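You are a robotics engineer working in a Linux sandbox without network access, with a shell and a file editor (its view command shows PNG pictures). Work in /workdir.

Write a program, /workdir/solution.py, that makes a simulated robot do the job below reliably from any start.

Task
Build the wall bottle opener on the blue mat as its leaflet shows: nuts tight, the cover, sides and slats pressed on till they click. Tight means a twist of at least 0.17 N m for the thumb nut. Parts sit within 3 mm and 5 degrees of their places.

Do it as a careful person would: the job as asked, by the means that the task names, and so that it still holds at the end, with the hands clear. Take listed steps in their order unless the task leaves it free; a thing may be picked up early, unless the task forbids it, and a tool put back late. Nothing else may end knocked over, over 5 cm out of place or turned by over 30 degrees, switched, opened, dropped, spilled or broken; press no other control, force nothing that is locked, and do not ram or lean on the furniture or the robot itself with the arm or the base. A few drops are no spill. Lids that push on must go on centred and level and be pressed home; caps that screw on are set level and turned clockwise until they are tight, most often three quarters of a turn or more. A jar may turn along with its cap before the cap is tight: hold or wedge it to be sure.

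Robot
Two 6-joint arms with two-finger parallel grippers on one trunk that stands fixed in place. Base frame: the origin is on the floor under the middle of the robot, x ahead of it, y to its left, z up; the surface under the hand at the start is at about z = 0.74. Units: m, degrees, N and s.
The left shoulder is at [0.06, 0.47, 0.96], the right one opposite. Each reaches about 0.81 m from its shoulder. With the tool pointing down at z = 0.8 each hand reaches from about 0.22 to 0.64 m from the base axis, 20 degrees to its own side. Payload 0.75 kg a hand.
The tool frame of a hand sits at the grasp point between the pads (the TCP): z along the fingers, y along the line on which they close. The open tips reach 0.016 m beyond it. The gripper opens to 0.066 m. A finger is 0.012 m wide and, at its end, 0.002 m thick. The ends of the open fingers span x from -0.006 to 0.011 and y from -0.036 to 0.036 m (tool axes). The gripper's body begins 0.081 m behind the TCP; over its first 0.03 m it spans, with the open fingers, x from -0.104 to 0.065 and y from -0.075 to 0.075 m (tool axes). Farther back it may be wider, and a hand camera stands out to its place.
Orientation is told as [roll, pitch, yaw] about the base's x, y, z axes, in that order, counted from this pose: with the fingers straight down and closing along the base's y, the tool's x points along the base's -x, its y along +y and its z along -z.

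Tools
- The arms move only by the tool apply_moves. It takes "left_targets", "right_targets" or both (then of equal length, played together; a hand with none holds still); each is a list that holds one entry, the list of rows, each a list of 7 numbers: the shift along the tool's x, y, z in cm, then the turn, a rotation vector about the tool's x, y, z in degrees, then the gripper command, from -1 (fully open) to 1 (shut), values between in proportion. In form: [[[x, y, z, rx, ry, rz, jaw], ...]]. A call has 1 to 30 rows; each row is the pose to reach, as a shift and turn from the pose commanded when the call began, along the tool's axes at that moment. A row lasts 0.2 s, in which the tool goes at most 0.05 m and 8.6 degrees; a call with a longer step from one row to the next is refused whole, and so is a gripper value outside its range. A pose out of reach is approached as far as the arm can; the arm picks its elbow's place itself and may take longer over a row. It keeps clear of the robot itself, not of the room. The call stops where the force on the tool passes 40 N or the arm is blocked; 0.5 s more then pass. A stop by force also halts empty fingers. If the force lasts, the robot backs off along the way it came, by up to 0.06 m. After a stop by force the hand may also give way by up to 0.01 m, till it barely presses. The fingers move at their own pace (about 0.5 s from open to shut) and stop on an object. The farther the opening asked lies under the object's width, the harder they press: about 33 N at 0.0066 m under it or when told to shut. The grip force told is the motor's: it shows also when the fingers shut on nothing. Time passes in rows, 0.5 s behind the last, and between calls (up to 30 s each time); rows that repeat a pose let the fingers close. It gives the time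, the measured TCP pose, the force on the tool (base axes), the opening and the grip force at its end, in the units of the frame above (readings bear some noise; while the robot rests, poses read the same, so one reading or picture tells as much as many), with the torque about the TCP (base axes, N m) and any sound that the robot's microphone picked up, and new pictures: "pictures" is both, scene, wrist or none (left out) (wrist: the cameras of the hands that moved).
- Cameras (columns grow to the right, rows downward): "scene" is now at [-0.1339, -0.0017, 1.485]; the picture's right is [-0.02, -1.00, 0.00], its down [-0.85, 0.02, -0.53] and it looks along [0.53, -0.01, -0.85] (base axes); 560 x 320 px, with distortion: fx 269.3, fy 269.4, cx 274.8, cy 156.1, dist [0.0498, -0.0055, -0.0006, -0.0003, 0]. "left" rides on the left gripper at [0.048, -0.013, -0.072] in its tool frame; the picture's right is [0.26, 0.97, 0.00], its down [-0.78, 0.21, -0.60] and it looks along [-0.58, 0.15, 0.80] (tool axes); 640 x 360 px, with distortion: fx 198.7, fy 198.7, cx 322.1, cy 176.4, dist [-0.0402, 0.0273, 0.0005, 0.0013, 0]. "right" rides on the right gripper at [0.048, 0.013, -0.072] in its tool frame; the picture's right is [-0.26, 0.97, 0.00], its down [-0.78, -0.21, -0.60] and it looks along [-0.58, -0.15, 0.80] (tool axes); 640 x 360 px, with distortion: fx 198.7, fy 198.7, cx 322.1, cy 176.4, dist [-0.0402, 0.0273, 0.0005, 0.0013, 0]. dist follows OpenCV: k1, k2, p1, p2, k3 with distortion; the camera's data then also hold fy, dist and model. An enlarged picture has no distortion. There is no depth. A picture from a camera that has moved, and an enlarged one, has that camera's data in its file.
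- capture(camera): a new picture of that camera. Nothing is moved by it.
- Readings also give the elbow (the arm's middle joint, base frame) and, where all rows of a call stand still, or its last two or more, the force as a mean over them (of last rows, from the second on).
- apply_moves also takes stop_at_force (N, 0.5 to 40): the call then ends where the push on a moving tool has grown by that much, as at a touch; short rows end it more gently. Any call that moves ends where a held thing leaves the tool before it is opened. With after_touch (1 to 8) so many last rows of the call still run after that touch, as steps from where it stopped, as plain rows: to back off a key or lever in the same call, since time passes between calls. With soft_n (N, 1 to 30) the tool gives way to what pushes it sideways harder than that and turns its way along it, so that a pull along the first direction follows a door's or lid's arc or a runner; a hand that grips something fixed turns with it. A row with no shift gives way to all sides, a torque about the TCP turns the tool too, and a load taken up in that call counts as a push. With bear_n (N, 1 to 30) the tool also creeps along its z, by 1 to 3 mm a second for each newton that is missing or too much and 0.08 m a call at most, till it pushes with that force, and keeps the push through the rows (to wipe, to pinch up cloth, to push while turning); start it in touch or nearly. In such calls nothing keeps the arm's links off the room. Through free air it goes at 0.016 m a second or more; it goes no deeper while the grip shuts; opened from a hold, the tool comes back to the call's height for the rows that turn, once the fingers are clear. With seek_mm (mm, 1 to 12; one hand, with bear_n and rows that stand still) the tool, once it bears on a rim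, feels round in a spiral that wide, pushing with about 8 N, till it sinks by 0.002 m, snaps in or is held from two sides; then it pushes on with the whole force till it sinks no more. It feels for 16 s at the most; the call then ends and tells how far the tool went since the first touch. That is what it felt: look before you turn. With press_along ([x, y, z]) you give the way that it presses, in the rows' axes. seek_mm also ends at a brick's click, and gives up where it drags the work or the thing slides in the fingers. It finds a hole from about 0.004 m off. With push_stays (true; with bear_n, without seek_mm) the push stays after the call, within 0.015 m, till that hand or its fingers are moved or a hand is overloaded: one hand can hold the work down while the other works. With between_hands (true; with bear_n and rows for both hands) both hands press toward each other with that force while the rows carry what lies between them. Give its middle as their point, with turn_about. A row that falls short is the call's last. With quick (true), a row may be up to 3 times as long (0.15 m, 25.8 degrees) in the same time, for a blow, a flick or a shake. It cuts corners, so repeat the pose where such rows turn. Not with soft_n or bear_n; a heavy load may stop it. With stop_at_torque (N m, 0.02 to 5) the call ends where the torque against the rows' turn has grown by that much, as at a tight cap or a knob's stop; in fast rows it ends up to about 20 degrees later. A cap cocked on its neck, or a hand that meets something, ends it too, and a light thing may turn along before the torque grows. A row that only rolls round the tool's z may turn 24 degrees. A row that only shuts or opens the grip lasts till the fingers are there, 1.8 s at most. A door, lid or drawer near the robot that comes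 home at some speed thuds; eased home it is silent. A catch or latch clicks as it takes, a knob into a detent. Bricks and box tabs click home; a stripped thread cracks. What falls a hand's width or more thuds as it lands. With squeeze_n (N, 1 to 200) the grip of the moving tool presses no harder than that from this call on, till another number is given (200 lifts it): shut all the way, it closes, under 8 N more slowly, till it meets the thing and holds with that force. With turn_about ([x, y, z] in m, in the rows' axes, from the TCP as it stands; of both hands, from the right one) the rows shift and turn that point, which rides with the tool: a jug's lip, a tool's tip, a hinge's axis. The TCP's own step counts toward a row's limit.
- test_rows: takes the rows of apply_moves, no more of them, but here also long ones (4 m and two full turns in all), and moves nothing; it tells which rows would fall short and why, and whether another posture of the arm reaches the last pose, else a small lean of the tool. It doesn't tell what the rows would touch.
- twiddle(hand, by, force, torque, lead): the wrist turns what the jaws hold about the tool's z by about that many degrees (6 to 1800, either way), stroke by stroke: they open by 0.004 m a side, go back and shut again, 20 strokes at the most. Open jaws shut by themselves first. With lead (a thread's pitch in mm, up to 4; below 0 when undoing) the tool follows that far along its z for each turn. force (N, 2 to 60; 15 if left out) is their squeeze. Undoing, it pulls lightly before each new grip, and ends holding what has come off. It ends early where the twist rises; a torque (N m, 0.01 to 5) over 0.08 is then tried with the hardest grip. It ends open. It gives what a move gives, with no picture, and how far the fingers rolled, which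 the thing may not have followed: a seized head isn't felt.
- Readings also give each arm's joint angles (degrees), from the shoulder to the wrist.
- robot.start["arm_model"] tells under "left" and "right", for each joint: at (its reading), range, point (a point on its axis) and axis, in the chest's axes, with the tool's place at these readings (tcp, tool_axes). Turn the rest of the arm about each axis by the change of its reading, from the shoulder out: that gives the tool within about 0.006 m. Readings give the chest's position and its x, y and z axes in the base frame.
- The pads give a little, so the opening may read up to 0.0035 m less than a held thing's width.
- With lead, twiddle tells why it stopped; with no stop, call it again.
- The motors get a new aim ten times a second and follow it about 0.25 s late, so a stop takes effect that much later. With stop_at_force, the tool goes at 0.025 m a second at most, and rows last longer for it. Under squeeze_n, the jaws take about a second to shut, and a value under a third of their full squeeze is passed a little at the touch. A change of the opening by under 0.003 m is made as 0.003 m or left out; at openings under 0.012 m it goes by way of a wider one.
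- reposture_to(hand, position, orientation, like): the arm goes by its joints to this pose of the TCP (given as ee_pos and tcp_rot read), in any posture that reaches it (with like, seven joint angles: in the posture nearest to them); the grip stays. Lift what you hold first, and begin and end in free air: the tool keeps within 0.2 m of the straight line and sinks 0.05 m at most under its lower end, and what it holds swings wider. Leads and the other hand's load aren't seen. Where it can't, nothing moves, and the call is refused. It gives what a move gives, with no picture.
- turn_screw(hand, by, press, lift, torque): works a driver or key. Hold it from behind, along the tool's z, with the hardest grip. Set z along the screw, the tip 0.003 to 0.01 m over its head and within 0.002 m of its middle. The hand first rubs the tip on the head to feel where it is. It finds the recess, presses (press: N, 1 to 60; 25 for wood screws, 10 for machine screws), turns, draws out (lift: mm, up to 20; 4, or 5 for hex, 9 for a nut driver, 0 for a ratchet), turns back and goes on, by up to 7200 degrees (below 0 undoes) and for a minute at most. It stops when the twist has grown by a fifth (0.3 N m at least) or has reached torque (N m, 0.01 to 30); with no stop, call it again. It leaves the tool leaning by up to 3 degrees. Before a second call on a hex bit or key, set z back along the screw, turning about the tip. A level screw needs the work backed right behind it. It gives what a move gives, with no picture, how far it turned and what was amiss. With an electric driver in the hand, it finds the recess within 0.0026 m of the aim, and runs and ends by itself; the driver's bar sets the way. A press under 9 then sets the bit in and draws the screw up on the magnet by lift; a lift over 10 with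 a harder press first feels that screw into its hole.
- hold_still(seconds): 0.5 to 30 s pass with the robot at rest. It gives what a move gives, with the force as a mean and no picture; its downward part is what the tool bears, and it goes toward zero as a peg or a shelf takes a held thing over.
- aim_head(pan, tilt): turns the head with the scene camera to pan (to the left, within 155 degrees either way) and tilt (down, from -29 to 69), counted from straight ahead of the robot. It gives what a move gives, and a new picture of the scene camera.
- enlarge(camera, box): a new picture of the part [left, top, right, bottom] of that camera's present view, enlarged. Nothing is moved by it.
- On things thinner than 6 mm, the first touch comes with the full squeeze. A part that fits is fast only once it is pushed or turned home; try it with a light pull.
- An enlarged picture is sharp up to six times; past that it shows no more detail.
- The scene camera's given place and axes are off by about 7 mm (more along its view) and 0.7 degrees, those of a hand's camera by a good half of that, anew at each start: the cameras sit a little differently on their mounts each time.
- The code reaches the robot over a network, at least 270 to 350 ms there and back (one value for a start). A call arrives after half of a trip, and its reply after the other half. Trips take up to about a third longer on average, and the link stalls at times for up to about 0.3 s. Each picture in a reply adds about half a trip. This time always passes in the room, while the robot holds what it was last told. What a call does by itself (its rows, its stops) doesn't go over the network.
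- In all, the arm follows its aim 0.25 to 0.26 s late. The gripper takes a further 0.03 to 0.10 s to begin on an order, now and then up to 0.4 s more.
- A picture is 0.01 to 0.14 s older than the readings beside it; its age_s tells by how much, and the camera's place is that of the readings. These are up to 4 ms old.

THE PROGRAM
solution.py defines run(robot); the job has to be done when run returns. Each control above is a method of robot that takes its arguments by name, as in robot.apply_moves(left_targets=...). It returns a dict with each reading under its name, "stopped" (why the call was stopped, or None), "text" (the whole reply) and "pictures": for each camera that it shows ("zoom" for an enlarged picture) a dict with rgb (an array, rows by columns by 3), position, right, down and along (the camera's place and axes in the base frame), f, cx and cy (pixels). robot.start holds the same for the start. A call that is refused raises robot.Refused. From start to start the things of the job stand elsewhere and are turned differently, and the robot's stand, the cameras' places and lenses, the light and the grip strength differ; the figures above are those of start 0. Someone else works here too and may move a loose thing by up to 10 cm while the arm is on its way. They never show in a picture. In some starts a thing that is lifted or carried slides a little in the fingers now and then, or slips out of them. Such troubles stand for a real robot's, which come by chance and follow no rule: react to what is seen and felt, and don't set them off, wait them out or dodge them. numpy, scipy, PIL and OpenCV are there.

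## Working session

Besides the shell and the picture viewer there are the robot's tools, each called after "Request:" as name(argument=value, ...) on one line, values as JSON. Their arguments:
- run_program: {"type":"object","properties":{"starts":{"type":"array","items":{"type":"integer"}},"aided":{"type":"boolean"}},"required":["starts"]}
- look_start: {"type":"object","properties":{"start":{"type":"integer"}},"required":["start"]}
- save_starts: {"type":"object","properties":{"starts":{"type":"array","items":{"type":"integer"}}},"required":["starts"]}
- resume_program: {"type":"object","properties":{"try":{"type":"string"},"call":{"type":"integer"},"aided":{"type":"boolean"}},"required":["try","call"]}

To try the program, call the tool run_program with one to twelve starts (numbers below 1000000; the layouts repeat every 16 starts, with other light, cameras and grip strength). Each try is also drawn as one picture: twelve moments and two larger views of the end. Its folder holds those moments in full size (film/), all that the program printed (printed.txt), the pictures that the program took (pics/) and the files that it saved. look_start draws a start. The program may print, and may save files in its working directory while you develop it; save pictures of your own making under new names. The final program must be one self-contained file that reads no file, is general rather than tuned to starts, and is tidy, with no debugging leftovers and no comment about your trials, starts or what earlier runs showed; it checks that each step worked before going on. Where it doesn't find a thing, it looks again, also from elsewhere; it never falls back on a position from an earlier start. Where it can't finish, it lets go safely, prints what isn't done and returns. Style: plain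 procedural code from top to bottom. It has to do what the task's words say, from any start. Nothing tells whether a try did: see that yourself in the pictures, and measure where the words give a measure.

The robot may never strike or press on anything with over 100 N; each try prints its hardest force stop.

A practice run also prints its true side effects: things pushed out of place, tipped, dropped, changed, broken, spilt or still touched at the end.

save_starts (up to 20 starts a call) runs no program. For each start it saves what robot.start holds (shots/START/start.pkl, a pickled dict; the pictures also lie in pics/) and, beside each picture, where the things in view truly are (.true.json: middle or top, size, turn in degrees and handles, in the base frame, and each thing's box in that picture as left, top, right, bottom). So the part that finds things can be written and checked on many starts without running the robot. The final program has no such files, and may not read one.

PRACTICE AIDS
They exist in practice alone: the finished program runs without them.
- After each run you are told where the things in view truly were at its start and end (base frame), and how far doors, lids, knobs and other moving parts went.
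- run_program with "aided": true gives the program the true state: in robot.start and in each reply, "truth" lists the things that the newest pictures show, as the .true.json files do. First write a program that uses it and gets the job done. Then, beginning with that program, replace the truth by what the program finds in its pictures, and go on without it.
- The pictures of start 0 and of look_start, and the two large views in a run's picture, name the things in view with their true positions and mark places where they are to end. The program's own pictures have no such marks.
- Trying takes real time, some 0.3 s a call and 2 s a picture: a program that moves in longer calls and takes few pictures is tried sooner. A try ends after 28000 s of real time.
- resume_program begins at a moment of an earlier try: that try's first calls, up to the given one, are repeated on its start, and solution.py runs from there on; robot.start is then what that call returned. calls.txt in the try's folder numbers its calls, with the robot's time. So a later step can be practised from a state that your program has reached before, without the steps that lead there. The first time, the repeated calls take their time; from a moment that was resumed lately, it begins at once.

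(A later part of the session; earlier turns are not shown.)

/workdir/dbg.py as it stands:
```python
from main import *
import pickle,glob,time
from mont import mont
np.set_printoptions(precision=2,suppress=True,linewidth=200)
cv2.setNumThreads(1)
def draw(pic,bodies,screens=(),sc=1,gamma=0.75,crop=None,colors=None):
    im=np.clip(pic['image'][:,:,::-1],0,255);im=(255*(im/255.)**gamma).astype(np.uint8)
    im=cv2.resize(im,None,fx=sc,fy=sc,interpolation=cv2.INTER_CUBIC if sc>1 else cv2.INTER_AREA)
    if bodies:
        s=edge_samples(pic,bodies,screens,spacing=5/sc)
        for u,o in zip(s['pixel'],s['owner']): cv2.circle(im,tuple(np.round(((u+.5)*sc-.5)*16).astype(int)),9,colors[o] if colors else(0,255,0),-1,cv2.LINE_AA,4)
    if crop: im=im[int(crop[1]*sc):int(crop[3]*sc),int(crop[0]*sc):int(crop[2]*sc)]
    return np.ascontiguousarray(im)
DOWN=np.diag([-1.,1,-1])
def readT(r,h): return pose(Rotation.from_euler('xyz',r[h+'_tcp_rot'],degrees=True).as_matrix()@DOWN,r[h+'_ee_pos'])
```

```bash
cd /workdir; ls; wc -l src/*.py; cat build.py; cat exp.py; cat solution.py
```

```text
__pycache__
ba.pkl
ba.py
ba2.py
band.py
body.py
build.py
col.py
dbg.py
dev.py
ed.py
err.py
exp.py
fing.py
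kin.py
lay.py
ld.py
main.py
mont.py
mv.py
mv2.py
mv3.py
mv4.py
pics
rect.py
runs
shots
solution.py
src
start0
stiff.py
t1.py
t2.py
t_a.py
t_dbg.py
t_dim.py
t_find.py
t_mv.py
t_mv2.py
t_nut.py
t_pl2.py
t_plan.py
t_tw.py
v
vis.py
  270 src/a_geometry.py
  175 src/b_vision.py
  243 src/c_find.py
  186 src/d_arms.py
  283 src/e_plan.py
  166 src/f_look.py
  449 src/g_skills.py
   78 src/h_run.py
 1850 total
import glob,sys
text=''.join(open(f).read() for f in sorted(glob.glob('/workdir/src/[a-z]_*.py')))
open('/workdir/main.py','w').write(text.rstrip()+'\n')
"""development harness: logs, truth comparison, overlays, checkpoints"""
import sys,os; sys.path.insert(0,'/workdir')
import main
from main import *
from dbg import draw
from col import NAMES
import pickle,time,json,functools
cv2.setNumThreads(1)
np.set_printoptions(precision=1,suppress=True,linewidth=200)
ST={'truth':None,'n':0,'calls':0,'depth':0,'keep':0}
U=np.r_[[1e3]*3,[57.3]*3]
def tbodies(tr): return [{'kind':NAMES[t['name']],'c':np.array(t['centre']),'yaw':t['yaw'],'tilt':t['tilt']} for t in tr if t['name'] in NAMES]
def log(*a):
    with np.printoptions(precision=2):print(' '*ST['depth']+'#%d'%ST['calls'],*a,file=ST['f'],flush=True)
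class Wrap:
    def __init__(s,r): s.r=r;s.start=r.start;s.Refused=r.Refused;s.log=open('replies.txt','w');ST['f']=open('log.txt','w')
    def __getattr__(s,n):
        f=getattr(s.r,n)
        def g(**k):
            r=f(**k);ST['calls']+=1
            if 'clock' in r:ST['last']=r
            if r.get('truth'):ST['truth']=r['truth']
            if r.get('heard') or r.get('stopped') or any('reach' in x for x in r):log('!!',r.get('heard'),r.get('stopped'),[x for x in r if 'reach' in x])
            s.log.write('#%d %s %s\n%s\n'%(ST['calls'],n,{a:b for a,b in k.items() if 'targets' not in a},r['text'].split('truth')[0][:1500]));s.log.flush()
            return r
        return g
def rel(job,body):
    T=tbodies(ST['truth'] or []);b=[t for t in T if t['kind']=='board'];c=[t for t in T if t['kind']==body['kind']]
    if not b or not c:return ''
    Bt=flat(*b[0]['c'][:2],TABLE+.002,b[0]['yaw']*DEG);Be=job['board']['pose']
    e=carry(invert(Be),middle_of(body));t=min(c,key=lambda t:size(carry(invert(Bt),t['c'])-e));tt=carry(invert(Bt),t['c'])
    return 'true %s err %s tilt %.0f/%.0f'%(np.round(tt*1e3),(e-tt)*1e3,np.degrees(np.arccos(min(1,body['pose'][2,2]))),t['tilt'])
_look=main.look
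def look(job,arm,target=None,close=True):
    r=_look(job,arm,target,close);pics,bodies,fitted,members,match,cam,n,good=job.pop('debug');ST['n']+=1
    F=[b for b in fitted if 'image' in b];S=[b for b in fitted if b.get('kind') in('fingers','surroundings')];B=[b for b in fitted if 'shape' in b and b['kind'] not in('fingers','surroundings')]
    cv2.imwrite('L%03d.jpg'%ST['n'],np.hstack([cv2.resize(draw(p,B,S),(640,360)) for p in F]))
    b=arm['held'] or target
    if ST['keep']:pickle.dump(dict(pics=[dict({k:p[k] for k in('pose','focal','centre','lens')},image=cv2.imencode('.png',p['image'].round().astype(np.uint8))[1]) for p in F],bodies=[{k:x.get(k) for k in('kind','pose','state')} for x in B],fingers=(S[0]['pose'],arm['gap']+.002*(arm['held'] is not None)),truth=ST['truth'],target=[i for i,x in enumerate(B) if b and x['kind']==b['kind'] and size(x['pose'][:3,3]-b['pose'][:3,3])<.002][:1]),open('L%03d.pkl'%ST['n'],'wb'))
    o='' if b is None else '%s %.2f/%d %s'%(b['kind'],b['match'],b['seen'],rel(job,b))
    if arm['held'] is not None and 'place' in b:
        d=difference(np.eye(4),held_offset(job,arm))*U
        if size(d[:3])<60:o+=' at %s'%np.round(d,1)
    log('L%d'%ST['n'],'ok' if r is not None else 'BAD','x%d m%.2f brd %.2f/%d cam %.1f/%.1f'%(n,match,job['board']['match'],job['board']['seen'],*[size(x) for x in((cam['twists']@cam['moved'])*U).reshape(2,3)]),o)
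    return r
main.look=look
def traced(name):
    f=getattr(main,name)
    def g(*a,**k):
        log(name,*[x for x in a if isinstance(x,str)]);ST['depth']+=1;r=f(*a,**k);ST['depth']-=1
        if r is False:log(name,'FALSE')
        return r
    setattr(main,name,g)
for n in'take_hold put_down slide_board lower_onto hook_into push_down screw_tight survey press_on free_hand centre_board'.split():
    if hasattr(main,n):traced(n)
_bear=main.bear
def bear(arm,goal,force,*a,**k):
    r=_bear(arm,goal,force,*a,**k);job=ST['job'];p=arm['held']
    d=difference(np.eye(4),held_offset(job,arm)) if p is not None and 'place' in p else difference(goal,grip_pose(arm))
    log('  bear',force,np.round(d*U,1),r[arm['hand']+'_wrist_force']);return r
main.bear=bear
_follow=main.follow
def follow(arm,path,free=True,**k):
    q=arm['joints'];pl=arm['play'].copy();r=_follow(arm,path,free,**k)
    if free and not r['stopped']:
        with open('moves.pkl','ab') as f:pickle.dump(dict(n=ST['calls'],hand=arm['hand'],q0=q,path=np.array(path),q=arm['joints'],aim=joints_at(arm['hand'],arm['aim']),play=pl,held=arm['held'] and arm['held']['kind'],F=r[arm['hand']+'_wrist_force']),f)
    return r
main.follow=follow
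def save(job,name):
    j={k:v for k,v in job.items() if k not in('robot','debug','log')};j['arms']=[dict(a,robot=None) for a in job['arms']];pickle.dump(j,open(name,'wb'))
def load(robot,name):
    j=pickle.load(open(name,'rb'));j['robot']=robot;j['log']=log;ST['job']=j
    for a in j['arms']:a['robot']=robot
    for b in things(j)+j['parts']:
        if b['kind'] in SHAPES:b['shape']=SHAPES[b['kind']]
    j={**make_job(robot),**j};ST['job']=j
    for a in j['arms']:a.setdefault('clicked',False)
    j['surroundings']['shape']=SURROUNDINGS
    return j
def new_job(robot):
    ST['job']=dict(make_job(robot),log=log);return ST['job']
def steps(job,which,base=0):
    for i in which:
        save(job,'s%d_%d.pkl'%(i,base+ST['calls']));t=time.time();ok=main.do_step(job,*STEPS[i]);print(i,STEPS[i][0],ok,'%.0fs'%(time.time()-t),end='; ',flush=True)
        if not ok:return False
    save(job,'s11_%d.pkl'%(base+ST['calls']));return True
def whole(robot,keep=0):
    job=new_job(Wrap(robot));ST['keep']=keep;get_ready(job);log('MISSING',missing(job))
    if steps(job,range(11)):main.centre_board(job)
    for a in job['arms']:go_home(job,a)
    print('cpu %.0f'%time.process_time())
import sys; sys.path.insert(0,'/workdir')
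from exp import *
def run(robot):
    whole(robot,1)
```

```bash
cd /workdir; cat src/a_geometry.py src/b_vision.py
```

```text
"""Builds the wall bottle opener on the blue mat, in the order of its leaflet.

Things are found and measured by fitting the edges of their shapes to the pictures. Each picture of
a hand camera also teaches the program how that arm's true pose differs from its readings.
Lengths are in metres and angles in radians; only the shapes are given in millimetres.
"""
import itertools

import cv2
import numpy as np
from scipy.spatial import ConvexHull
from scipy.spatial.transform import Rotation

MM = 0.001
DEG = np.pi / 180
TABLE = 0.74
UP = np.array([0.0, 0.0, 1.0])
HANDS = ('left', 'right')


# ---------------------------------------------------------------- rigid motions

def pose(turn=np.eye(3), place=(0, 0, 0)):
    turn = np.asarray(turn)
    out = np.zeros(turn.shape[:-2] + (4, 4))
    out[..., :3, :3], out[..., :3, 3], out[..., 3, 3] = turn, place, 1
    return out


def rotation(vector):
    return Rotation.from_rotvec(vector).as_matrix()


def about(axis, angle):
    """Rotation matrices about the x, y or z axis (0, 1, 2), for one angle or an array of them."""
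    i, j = (axis + 1) % 3, (axis + 2) % 3
    out = np.zeros(np.shape(angle) + (3, 3))
    out[..., axis, axis] = 1
    out[..., i, i] = out[..., j, j] = np.cos(angle)
    out[..., j, i], out[..., i, j] = np.sin(angle), -np.sin(angle)
    return out


def flat(x, y, z, yaw=0.0):
    return pose(about(2, yaw), (x, y, z))


def raised(frame, height):
    return flat(0, 0, height) @ frame


def invert(frame):
    back = np.swapaxes(frame[..., :3, :3], -1, -2)
    return pose(back, -(back @ frame[..., :3, 3:])[..., 0])


def carry(frame, points):
    return points @ frame[:3, :3].T + frame[:3, 3]


def twisted(frame, twist, pivot=None):
    """The frame shifted by twist[:3] and turned by twist[3:] about the pivot (its origin if none)."""
    pivot = frame[:3, 3] if pivot is None else pivot
    turn = rotation(twist[3:])
    return pose(turn @ frame[:3, :3], pivot + turn @ (frame[:3, 3] - pivot) + twist[:3])


def difference(start, end):
    """The twist that takes start to end."""
    turn = Rotation.from_matrix(end[:3, :3] @ start[:3, :3].T).as_rotvec()
    return np.r_[end[:3, 3] - start[:3, 3], turn]


def size(vector):
    return float(np.linalg.norm(vector))


def yaw_of(frame):
    return np.arctan2(frame[1, 0], frame[0, 0])


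def spread(shift=0.0, height=0.0, tilt=0.0, yaw=0.0):
    """Columns of twists, each as large as the doubt about a pose in that direction."""
    sizes = np.array([shift, shift, height, tilt, tilt, yaw])
    return np.diag(sizes)[:, sizes > 0]


# ---------------------------------------------------------------- shapes

def straight_edge(start, end, normals, gap):
    start, end = np.array(start, float), np.array(end, float)
    length = size(end - start)
    count = max(1, round(length / gap))
    along = (end - start) / length
    points = start + np.outer(0.7 + (np.arange(count) + 0.5) / count * (length - 1.4), along)
    return np.hstack([points, np.tile(np.r_[along, normals[0], normals[1]], (count, 1))])


def round_edge(x, y, radius, z, slopes, gap):
    """A circle between two faces, whose normals rise by these slopes (degrees) from straight outward."""
    angle = np.linspace(0, 2 * np.pi, max(14, round(8 * radius / gap)), endpoint=False)
    out = np.column_stack([np.cos(angle), np.sin(angle), 0 * angle])
    normals = [out * np.cos(slope * DEG) + UP * np.sin(slope * DEG) for slope in slopes]
    return np.hstack([out * radius + (x, y, z), np.cross(UP, out), *normals])


def box_edges(low, high, top_only, gap):
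    edges = []
    for i, a, b in np.ndindex(3, 2, 2):
        j, k = (i + 1) % 3, (i + 2) % 3
        start = low.copy()
        start[j], start[k] = (low, high)[a][j], (low, high)[b][k]
        end = start.copy()
        end[i] = high[i]
        if not top_only:
            edges.append(straight_edge(start, end, (np.eye(3)[j] * (2 * a - 1), np.eye(3)[k] * (2 * b - 1)), gap))
        elif i < 2 and start[2] == high[2]:
            edges.append(straight_edge(start, end, (UP, UP), gap))
    return edges


def make_shape(*pieces, gap=1.2):
    """Edge points and convex solids of a list of pieces.

    box: a solid with slightly rounded edges; block: one without; rim: only the top edges of a box; rod: an upright
    cylinder with chamfers at its foot and head; hole: a circle on a face that looks up or down;
    wire: one edge; hull: a solid round points.
    """
    edges, rods, corners = [np.zeros((0, 12))], [], []
    for kind, *numbers in pieces:
        numbers = np.array(numbers, float)
        if kind in ('box', 'block', 'rim'):
            low, high = numbers[0::2], numbers[1::2]
            if kind != 'block':
                inset = 0.17 * (kind == 'box')
                edges += box_edges(low + inset, high - inset, kind == 'rim', gap)
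            if kind != 'rim':
                corners.append(np.array([np.where(pick, high, low) for pick in np.ndindex(2, 2, 2)]))
        elif kind == 'rod':
            x, y, radius, low, high, foot, head = numbers
            circles = [(radius, low + foot, (0, -45 if foot else -90)), (radius, high - head, (0, 45 if head else 90))]
            circles += [(radius - head, high, (45, 90))] if head else []
            edges += [round_edge(x, y, *circle, gap) for circle in circles]
            rods.append(np.array([x, y, radius, low + foot, high - head]) * MM)
            ring = about(2, np.arange(12) * np.pi / 6) @ (radius, 0, 0)
            corners.append(np.vstack([ring + (x, y, low), ring + (x, y, high)]))
        elif kind == 'hole':
            edges.append(round_edge(*numbers[:4], [90 * numbers[4]] * 2, gap))
        elif kind == 'wire':
            edges.append(straight_edge(*numbers, (UP, -UP), gap))
        else:
            corners.append(numbers)
    edges = np.vstack(edges)
    edges[:, :3] *= MM
    solids = [(np.unique(ConvexHull(c * MM).equations.round(7), axis=0), c.min(0) * MM, c.max(0) * MM) for c in corners]
    every = np.vstack(corners) * MM
    return {'edges': edges, 'gap': gap * MM, 'rods': rods, 'solids': solids, 'corners': every,
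            'middle': (every.min(0) + every.max(0)) / 2, 'radius': size(np.ptp(every, axis=0)) / 2}


def both_faces(x, y, radius, top):
    return ('hole', x, y, radius, top, 1), ('hole', x, y, radius, 0, -1)


RACK_TOP, SLOT_DEPTH = 0.018, 0.0115
SHAPES = {
    'bench': make_shape(
        ('rim', -75, 75, -180, 180, 0, 2), ('box', -255, -95, -205, 215, 0, 4),
        ('block', -75, 75, -180, 180, -9, 2),
        ('block', -250, -100, 167, 177, 0, 12), ('block', -250, -100, 113, 123, 0, 12),
        ('block', -153, -143, -200, -80, 0, 12), ('block', -207, -197, -200, -80, 0, 12),
        ('block', -242, -106, -46, 46, 0, 18), gap=3),
    'board': make_shape(
        ('box', -165, 165, -56, 56, 0, 19.9), ('rim', 142.7, 151.6, -36.7, 36.7, 0, 19.8),
        ('rim', 77.5, 138.5, 36.7, 49.3, 0, 19.8), ('rim', 77.5, 138.5, -49.3, -36.7, 0, 19.8),
        ('rod', 16, 0, 13.3, 20, 28, 0, 1), ('hole', 16, 0, 10.6, 28, 1),
        ('rod', -135, 0, 2.7, 20, 49, 0, 0), ('rod', -45, 0, 2.7, 20, 49, 0, 0), gap=2),
    'plinth': make_shape(('box', -64, 64, -26, 26, 0, 10), *both_faces(-45, 0, 3.5, 10), *both_faces(45, 0, 3.5, 10)),
    'opener': make_shape(
        ('box', -58, 58, -21, 21, 0, 5), *both_faces(-45, 0, 3.5, 5), *both_faces(45, 0, 3.5, 5),
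        ('hull', (-23, -5, 5), (-23, 5, 5), *[(x, y, z) for x, w, h in ((-12, 16, 16), (9, 19, 21))
                                              for y, z in ((-w, 5), (-0.65 * w, h), (0.65 * w, h), (w, 5))]),
        ('rim', 20, 24, -12.5, 12.5, 5, 12), ('block', 20, 24, -12.5, 12.5, 5, 12)),
    'nut': make_shape(('rod', 0, 0, 11.8, 8, 21, 0, 0), ('rod', 0, 0, 7.6, 0, 8, 0, 0), *both_faces(0, 0, 3, 21)),
    'slug': make_shape(('rod', 0, 0, 10, 0, 20, 1, 1)),
    'cover': make_shape(('rod', 0, 0, 18, 0, 26, 0, 1)),
    'bottom': make_shape(('box', -36, 36, -4, 4, 0, 49)),
    'side': make_shape(('box', -48, 48, -6, 6, 9.3, 52), ('box', -30, 30, -6, 6, 0, 9.3),
                       ('rod', -29, 0, 3, 52, 61, 0, 1), ('rod', 29, 0, 3, 52, 61, 0, 1)),
    'slat': make_shape(('box', -17, 17, -54, 54, 0, 10), *both_faces(0, -43, 3.3, 10), *both_faces(0, 43, 3.3, 10)),
}

# What else stands on the table, seen from the mat's middle: the next kit and the leaflet.
SURROUNDINGS = make_shape(
    ('block', -295, 600, -268, 900, -40, 0), ('block', -257, 85, 243, 700, -9, 4),
    ('block', -88, 28, 246, 520, 0, 26), ('block', -127, 67, 257, 470, 20, 127),
    ('hull', *[(x, y, z) for y in (257, 336) for x, z in ((-102, 125), (42, 125), (-57, 262), (-3, 262))]),
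    ('block', -215, -185, 262, 480, 0, 88),
    ('hull', *[(x, y, z) for y in (-240, 240) for x, z in ((160, 0), (400, 0), (250, 270), (400, 270))]))

# One finger in the tool's frame, with y counted from its gripping face.
FINGER_WIRES = [((4.85, -0.1, 16), (-4.85, -0.1, 16)), ((-5, 0, 15), (-17.7, 3.5, -20)), ((5.15, 3.4, 15), (12.3, 18.4, -20)),
                ((-0.9, 2.1, -3), (4.6, 4.7, -30)), ((-1.6, 2, -3), (-11.2, 4.7, -30))]
FINGER_HULLS = [[(x, y, z) for x, z, inner, outer in ((5, 16, 0, 3), (-5, 16, 0, 3), (16.2, -38, 5.6, 26.3), (-24.4, -38, 5.6, 26.3))
                 for y in (inner, outer)],
                [(x, y, z) for y in (6, 31) for x, z in ((16, -39), (25, -51), (26.5, -58), (24, -66), (28, -85), (-28, -85), (-25, -39))]]


def finger_shape(opening):
    """Both fingers in the tool's frame, at this opening."""
    pieces = []
    for side in (-1, 1):
        def at(*points):
            return [(x, side * (opening / 2 / MM + y), z) for x, y, z in points]
        pieces += [('wire', *at(*wire)) for wire in FINGER_WIRES]
        pieces += [('hull', *at(*hull)) for hull in FINGER_HULLS]
    return make_shape(*pieces)


def outline(shape, eye):
    """Points and directions of those edges of a shape that face the eye, all in the shape's frame."""
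    edges = shape['edges']
    ray = eye - edges[:, :3]
    facing = ((ray * edges[:, 6:9]).sum(1) > 0) | ((ray * edges[:, 9:]).sum(1) > 0)
    parts, shown = [edges[:, :6]], [facing]
    for x, y, radius, low, high in shape['rods']:
        away = np.hypot(eye[0] - x, eye[1] - y)
        heights = np.linspace(low + MM, high - MM, max(2, round((high - low) / shape['gap'])))
        for side in (-1, 1):
            angle = np.arctan2(eye[1] - y, eye[0] - x) + side * np.arccos(min(1, radius / away))
            line = np.tile([x + radius * np.cos(angle), y + radius * np.sin(angle), 0, 0, 0, 1], (len(heights), 1))
            line[:, 2] = heights
            parts.append(line)
            shown.append(np.full(len(heights), away > 1.3 * radius))
    index = np.nonzero(np.concatenate(shown))[0]
    edges = np.vstack(parts)[index]
    return edges[:, :3], edges[:, 3:], index


def hidden(points, eye, body):
    """Which points the body hides from the eye."""
    back = invert(body['pose'])
    eye = carry(back, eye)
    rays = carry(back, points) - eye
    out = np.zeros(len(points), bool)
    for planes, _, _ in body['shape']['solids']:
        rate = rays @ planes[:, :3].T + 1e-12
        share = -(planes[:, :3] @ eye + planes[:, 3] + 0.0008) / rate
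        out |= np.where(rate < 0, share, 0).max(1) < np.minimum(np.where(rate > 0, share, 1).min(1), 1)
    return out


def distance(points, bodies, limit=0.07):
    """How far each point is from the nearest body, up to the limit; below zero inside one."""
    every = points.reshape(-1, 3)
    out = np.full(len(every), limit)
    for body in bodies:
        local = carry(invert(body['pose']), every)
        shape = body['shape']
        around = np.nonzero(((local - shape['middle']) ** 2).sum(1) < (shape['radius'] + limit) ** 2)[0]
        local = local[around]
        for planes, low, high in shape['solids']:
            outside = np.linalg.norm(np.maximum(np.maximum(low - local, local - high), 0), axis=1)
            near = outside < out[around]
            depth = (local[near] @ planes[:, :3].T + planes[:, 3]).max(1)
            depth = np.where(depth > 0, np.maximum(depth, outside[near]), depth)
            out[around[near]] = np.minimum(out[around[near]], depth)
    return out.reshape(points.shape[:-1])


# ---------------------------------------------------------------- fitting shapes to pictures

# Rounds of a fit: how far edges are looked for, and how far off they may lie in each step (pixels).
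ROUNDS = ((8, (4, 3, 2.5)), (6, (2.5, 2, 1.5)), (4, (1.2, 1, 1)))
FINER = ROUNDS[1:]


def picture_of(raw):
    axes = Rotation.from_matrix(np.column_stack([raw['right'], raw['down'], raw['along']])).as_matrix()
    return {'pose': pose(axes, raw['position']), 'focal': np.array([raw['f'], raw.get('fy', raw['f'])]),
            'centre': np.array([raw['cx'], raw['cy']]), 'lens': raw.get('dist', [0] * 5),
            'image': cv2.GaussianBlur(raw['rgb'].astype(np.float32), (0, 0), 0.7)}


def project(picture, points):
    local = carry(invert(picture['pose']), points)
    depth = np.maximum(local[..., 2], 1e-4)
    x, y = np.clip(local[..., 0] / depth, -2.2, 2.2), np.clip(local[..., 1] / depth, -2.2, 2.2)
    k1, k2, p1, p2, k3 = picture['lens']
    r = x * x + y * y
    scale = 1 + r * (k1 + r * (k2 + r * k3))
    bent = np.stack([x * scale + 2 * p1 * x * y + p2 * (r + 2 * x * x),
                     y * scale + p1 * (r + 2 * y * y) + 2 * p2 * x * y], -1)
    return bent * picture['focal'] + picture['centre'], depth


def in_frame(picture, pixels, depth, border=4):
    height, width = picture['image'].shape[:2]
    return (depth > 0.02) & (pixels > border).all(-1) & (pixels < (width - 1 - border, height - 1 - border)).all(-1)


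def edge_samples(picture, bodies, screens=(), spacing=5):
    """Evenly spaced edge points of the bodies that the picture should show, past the screens."""
    eye = picture['pose'][:3, 3]
    columns = []
    for number, body in enumerate(bodies):
        points, along, index = outline(body['shape'], carry(invert(body['pose']), eye))
        columns.append((carry(body['pose'], points), along @ body['pose'][:3, :3].T * body['shape']['gap'],
                        index, np.full(len(index), number)))
    points, along, index, owner = map(np.concatenate, zip(*columns))
    pixels, depth = project(picture, points)
    step = (project(picture, points + 0.05 * along)[0] - pixels) / 0.05
    length = np.linalg.norm(step, axis=1) + 1e-9
    keep = np.nonzero(in_frame(picture, pixels, depth) & (index * 0.618 % 1 < length / spacing - 1e-6))[0]
    for body in [*bodies, *screens]:
        keep = keep[~hidden(points[keep], eye, body)]
    normal = step[keep, ::-1] * (1, -1) / length[keep, None]
    return {'point': points[keep], 'pixel': pixels[keep], 'normal': normal, 'depth': depth[keep],
            'owner': owner[keep], 'index': index[keep]}


def colours_at(picture, pixels):
    return cv2.remap(picture['image'], pixels.astype(np.float32), None, cv2.INTER_LINEAR, borderMode=cv2.BORDER_REPLICATE)


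def edges_across(picture, samples, reach):
    """Places and strengths (0 to 1) of the picture's edges along each sample's normal."""
    pixel, normal = samples['pixel'][:, None], samples['normal'][:, None]
    if not len(pixel):
        return np.zeros((2, 0, 2 * reach + 1))
    line = pixel + np.arange(-reach - 2, reach + 3)[:, None] * normal
    colour = sum(colours_at(picture, line + side * normal[..., ::-1] * (-1, 1)) for side in (-1.3, 0, 1.3)) / 3
    change = np.linalg.norm(colour[:, 2:] - colour[:, :-2], axis=2) / 2
    before, here, after = change[:, :-2], change[:, 1:-1], change[:, 2:]
    peak = (here > before) & (here >= after)
    place = np.arange(-reach, reach + 1) + 0.5 * peak * (before - after) / np.minimum(before - 2 * here + after, -1e-6)
    contrast = (here / (colour[:, 2:-2].mean(2) + 30)) ** 2
    return place, peak * contrast / (contrast + 0.04 ** 2)


def pixel_motion(picture, points, pivot, twists):
    """How the points move in the picture for each of the twists about the pivot."""
    local = carry(invert(picture['pose']), points)
    move = (twists[:3].T + np.cross(twists[3:].T, (points - pivot)[:, None])) @ picture['pose'][:3, :3]
    return (move[..., :2] - move[..., 2:] * (local[:, :2] / local[:, 2:])[:, None]) / local[:, 2:, None] * picture['focal']


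def edge_maps(picture, blur):
    """Half-size maps of the edges' strength for twelve directions."""
    if 'edges' not in picture:
        image = picture['image']
        dx, dy = cv2.Sobel(image, -1, 1, 0) / 8, cv2.Sobel(image, -1, 0, 1) / 8
        xx, xy, yy = (dx * dx).sum(2), (dx * dy).sum(2), (dy * dy).sum(2)
        contrast = (xx + yy) / (image.mean(2) + 30) ** 2
        strength, angle = contrast / (contrast + 0.05 ** 2), np.arctan2(2 * xy, xx - yy)
        picture['edges'] = [cv2.pyrDown(strength * np.exp(6 * (np.cos(angle - k * np.pi / 6) - 1))) for k in range(12)]
    if blur not in picture:
        picture[blur] = np.stack([cv2.GaussianBlur(layer, (0, 0), blur / 2) for layer in picture['edges']]) * (blur + 1) / 2
    return picture[blur]


def edge_support(maps, pixels, normals):
    """The mean of the maps over each row of pixels."""
    layer = np.round(np.arctan2(normals[:, 1], normals[:, 0]) / (np.pi / 12)).astype(int) % 12
    column = np.clip(pixels[..., 0] / 2 + 0.5, 0, maps.shape[2] - 1).astype(int)
    row = np.clip(pixels[..., 1] / 2 + 0.5, 0, maps.shape[1] - 1).astype(int)
    return maps[layer, row, column].mean(-1)


def mover(members, twists, pivot=None):
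    """Bodies and pictures that move as one, and the doubt about their pose."""
    pivot = members[0]['pose'][:3, 3] if pivot is None else pivot
    return {'members': members, 'twists': twists, 'pivot': pivot.copy(), 'moved': np.zeros(twists.shape[1])}


def shift_mover(group, amount):
    twist = group['twists'] @ amount
    for member in group['members']:
        member['pose'] = twisted(member['pose'], twist, group['pivot'])
    group['pivot'] += twist[:3]
    group['moved'] += amount


def sample_motion(picture, bodies, samples, group):
    members = [id(member) for member in group['members']]
    sense = np.array([id(body) in members for body in bodies], float) - (id(picture) in members)
    return pixel_motion(picture, samples['point'], group['pivot'], group['twists']) * sense[samples['owner'], None, None]


def rough_fit(picture, bodies, screens, group):
    """Moves a group to the best of many random poses within its doubt, then searches ever closer."""
    samples = edge_samples(picture, bodies, screens, spacing=5 if len(bodies) == 1 else 11)
    if len(samples['pixel']) < 12:
        return
    motion = sample_motion(picture, bodies, samples, group)
    count = motion.shape[1]
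    doubt = np.median(np.linalg.norm(motion, axis=(1, 2)))
    random = np.random.default_rng(0)
    best, scatter = np.zeros(count), 1.3 * np.eye(count)
    for blur, tries in ((10, 2500), (6, 1500), (3, 600), (2, 300)):
        if blur > max(doubt, 3):
            continue
        maps, tries = edge_maps(picture, blur), tries * count // 6
        for _ in range(2):
            guesses = best + random.standard_normal((tries, count)) @ scatter.T
            guesses[0] = best
            pixels = samples['pixel'] + np.tensordot(guesses, motion, (1, 1))
            merit = edge_support(maps, pixels, samples['normal']) - 0.006 * ((guesses + group['moved']) ** 2).sum(1)
            leaders = guesses[np.argsort(-merit)[:max(14, tries // 40)]]
            best = leaders[0]
            scatter = np.linalg.cholesky((leaders - best).T @ (leaders - best) / len(leaders) + 1e-4 * np.eye(count))
    shift_mover(group, best)


def fine_fit(pictures, bodies, screens, groups, rounds=ROUNDS):
    """Least-squares fit of the groups' poses. Notes in each body how many of its edge points were in
    view and how well they match, and in each group the doubt that is left."""
    ends = np.cumsum([0] + [len(group['moved']) for group in groups])
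    for reach, widths in rounds:
        columns = []
        for picture in pictures:
            samples = edge_samples(picture, bodies, screens)
            motion = np.hstack([sample_motion(picture, bodies, samples, group) for group in groups])
            noise = np.hypot(1, 0.0003 * picture['focal'][0] / samples['depth'])
            columns.append(((motion * samples['normal'][:, None]).sum(2), noise, samples['owner'],
                            *edges_across(picture, samples, reach)))
        slope, noise, owner, place, strength = map(np.concatenate, zip(*columns))
        moved = np.concatenate([group['moved'] for group in groups])
        step = np.zeros(len(moved))
        for width in widths:
            scale = np.maximum(width, 0.8 * noise)[:, None]
            merit = strength * np.exp(-0.5 * ((place - (slope @ step)[:, None]) / scale) ** 2)
            match = merit.max(1)
            weighted = slope.T * (0.5 * match / noise ** 2)
            doubt = np.linalg.inv(weighted @ slope + np.eye(len(moved)))
            step = doubt @ (weighted @ place[np.arange(len(place)), merit.argmax(1)] - moved)
        for group, first, last in zip(groups, ends, ends[1:]):
            shift_mover(group, step[first:last])
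            group['doubt'] = doubt[first:last, first:last]
    for number, body in enumerate(bodies):
        body['seen'] = int((owner == number).sum())
        body['match'] = match[owner == number].sum() / max(body['seen'], 1)
    return match.sum() / max(len(match), 1), len(match)
```

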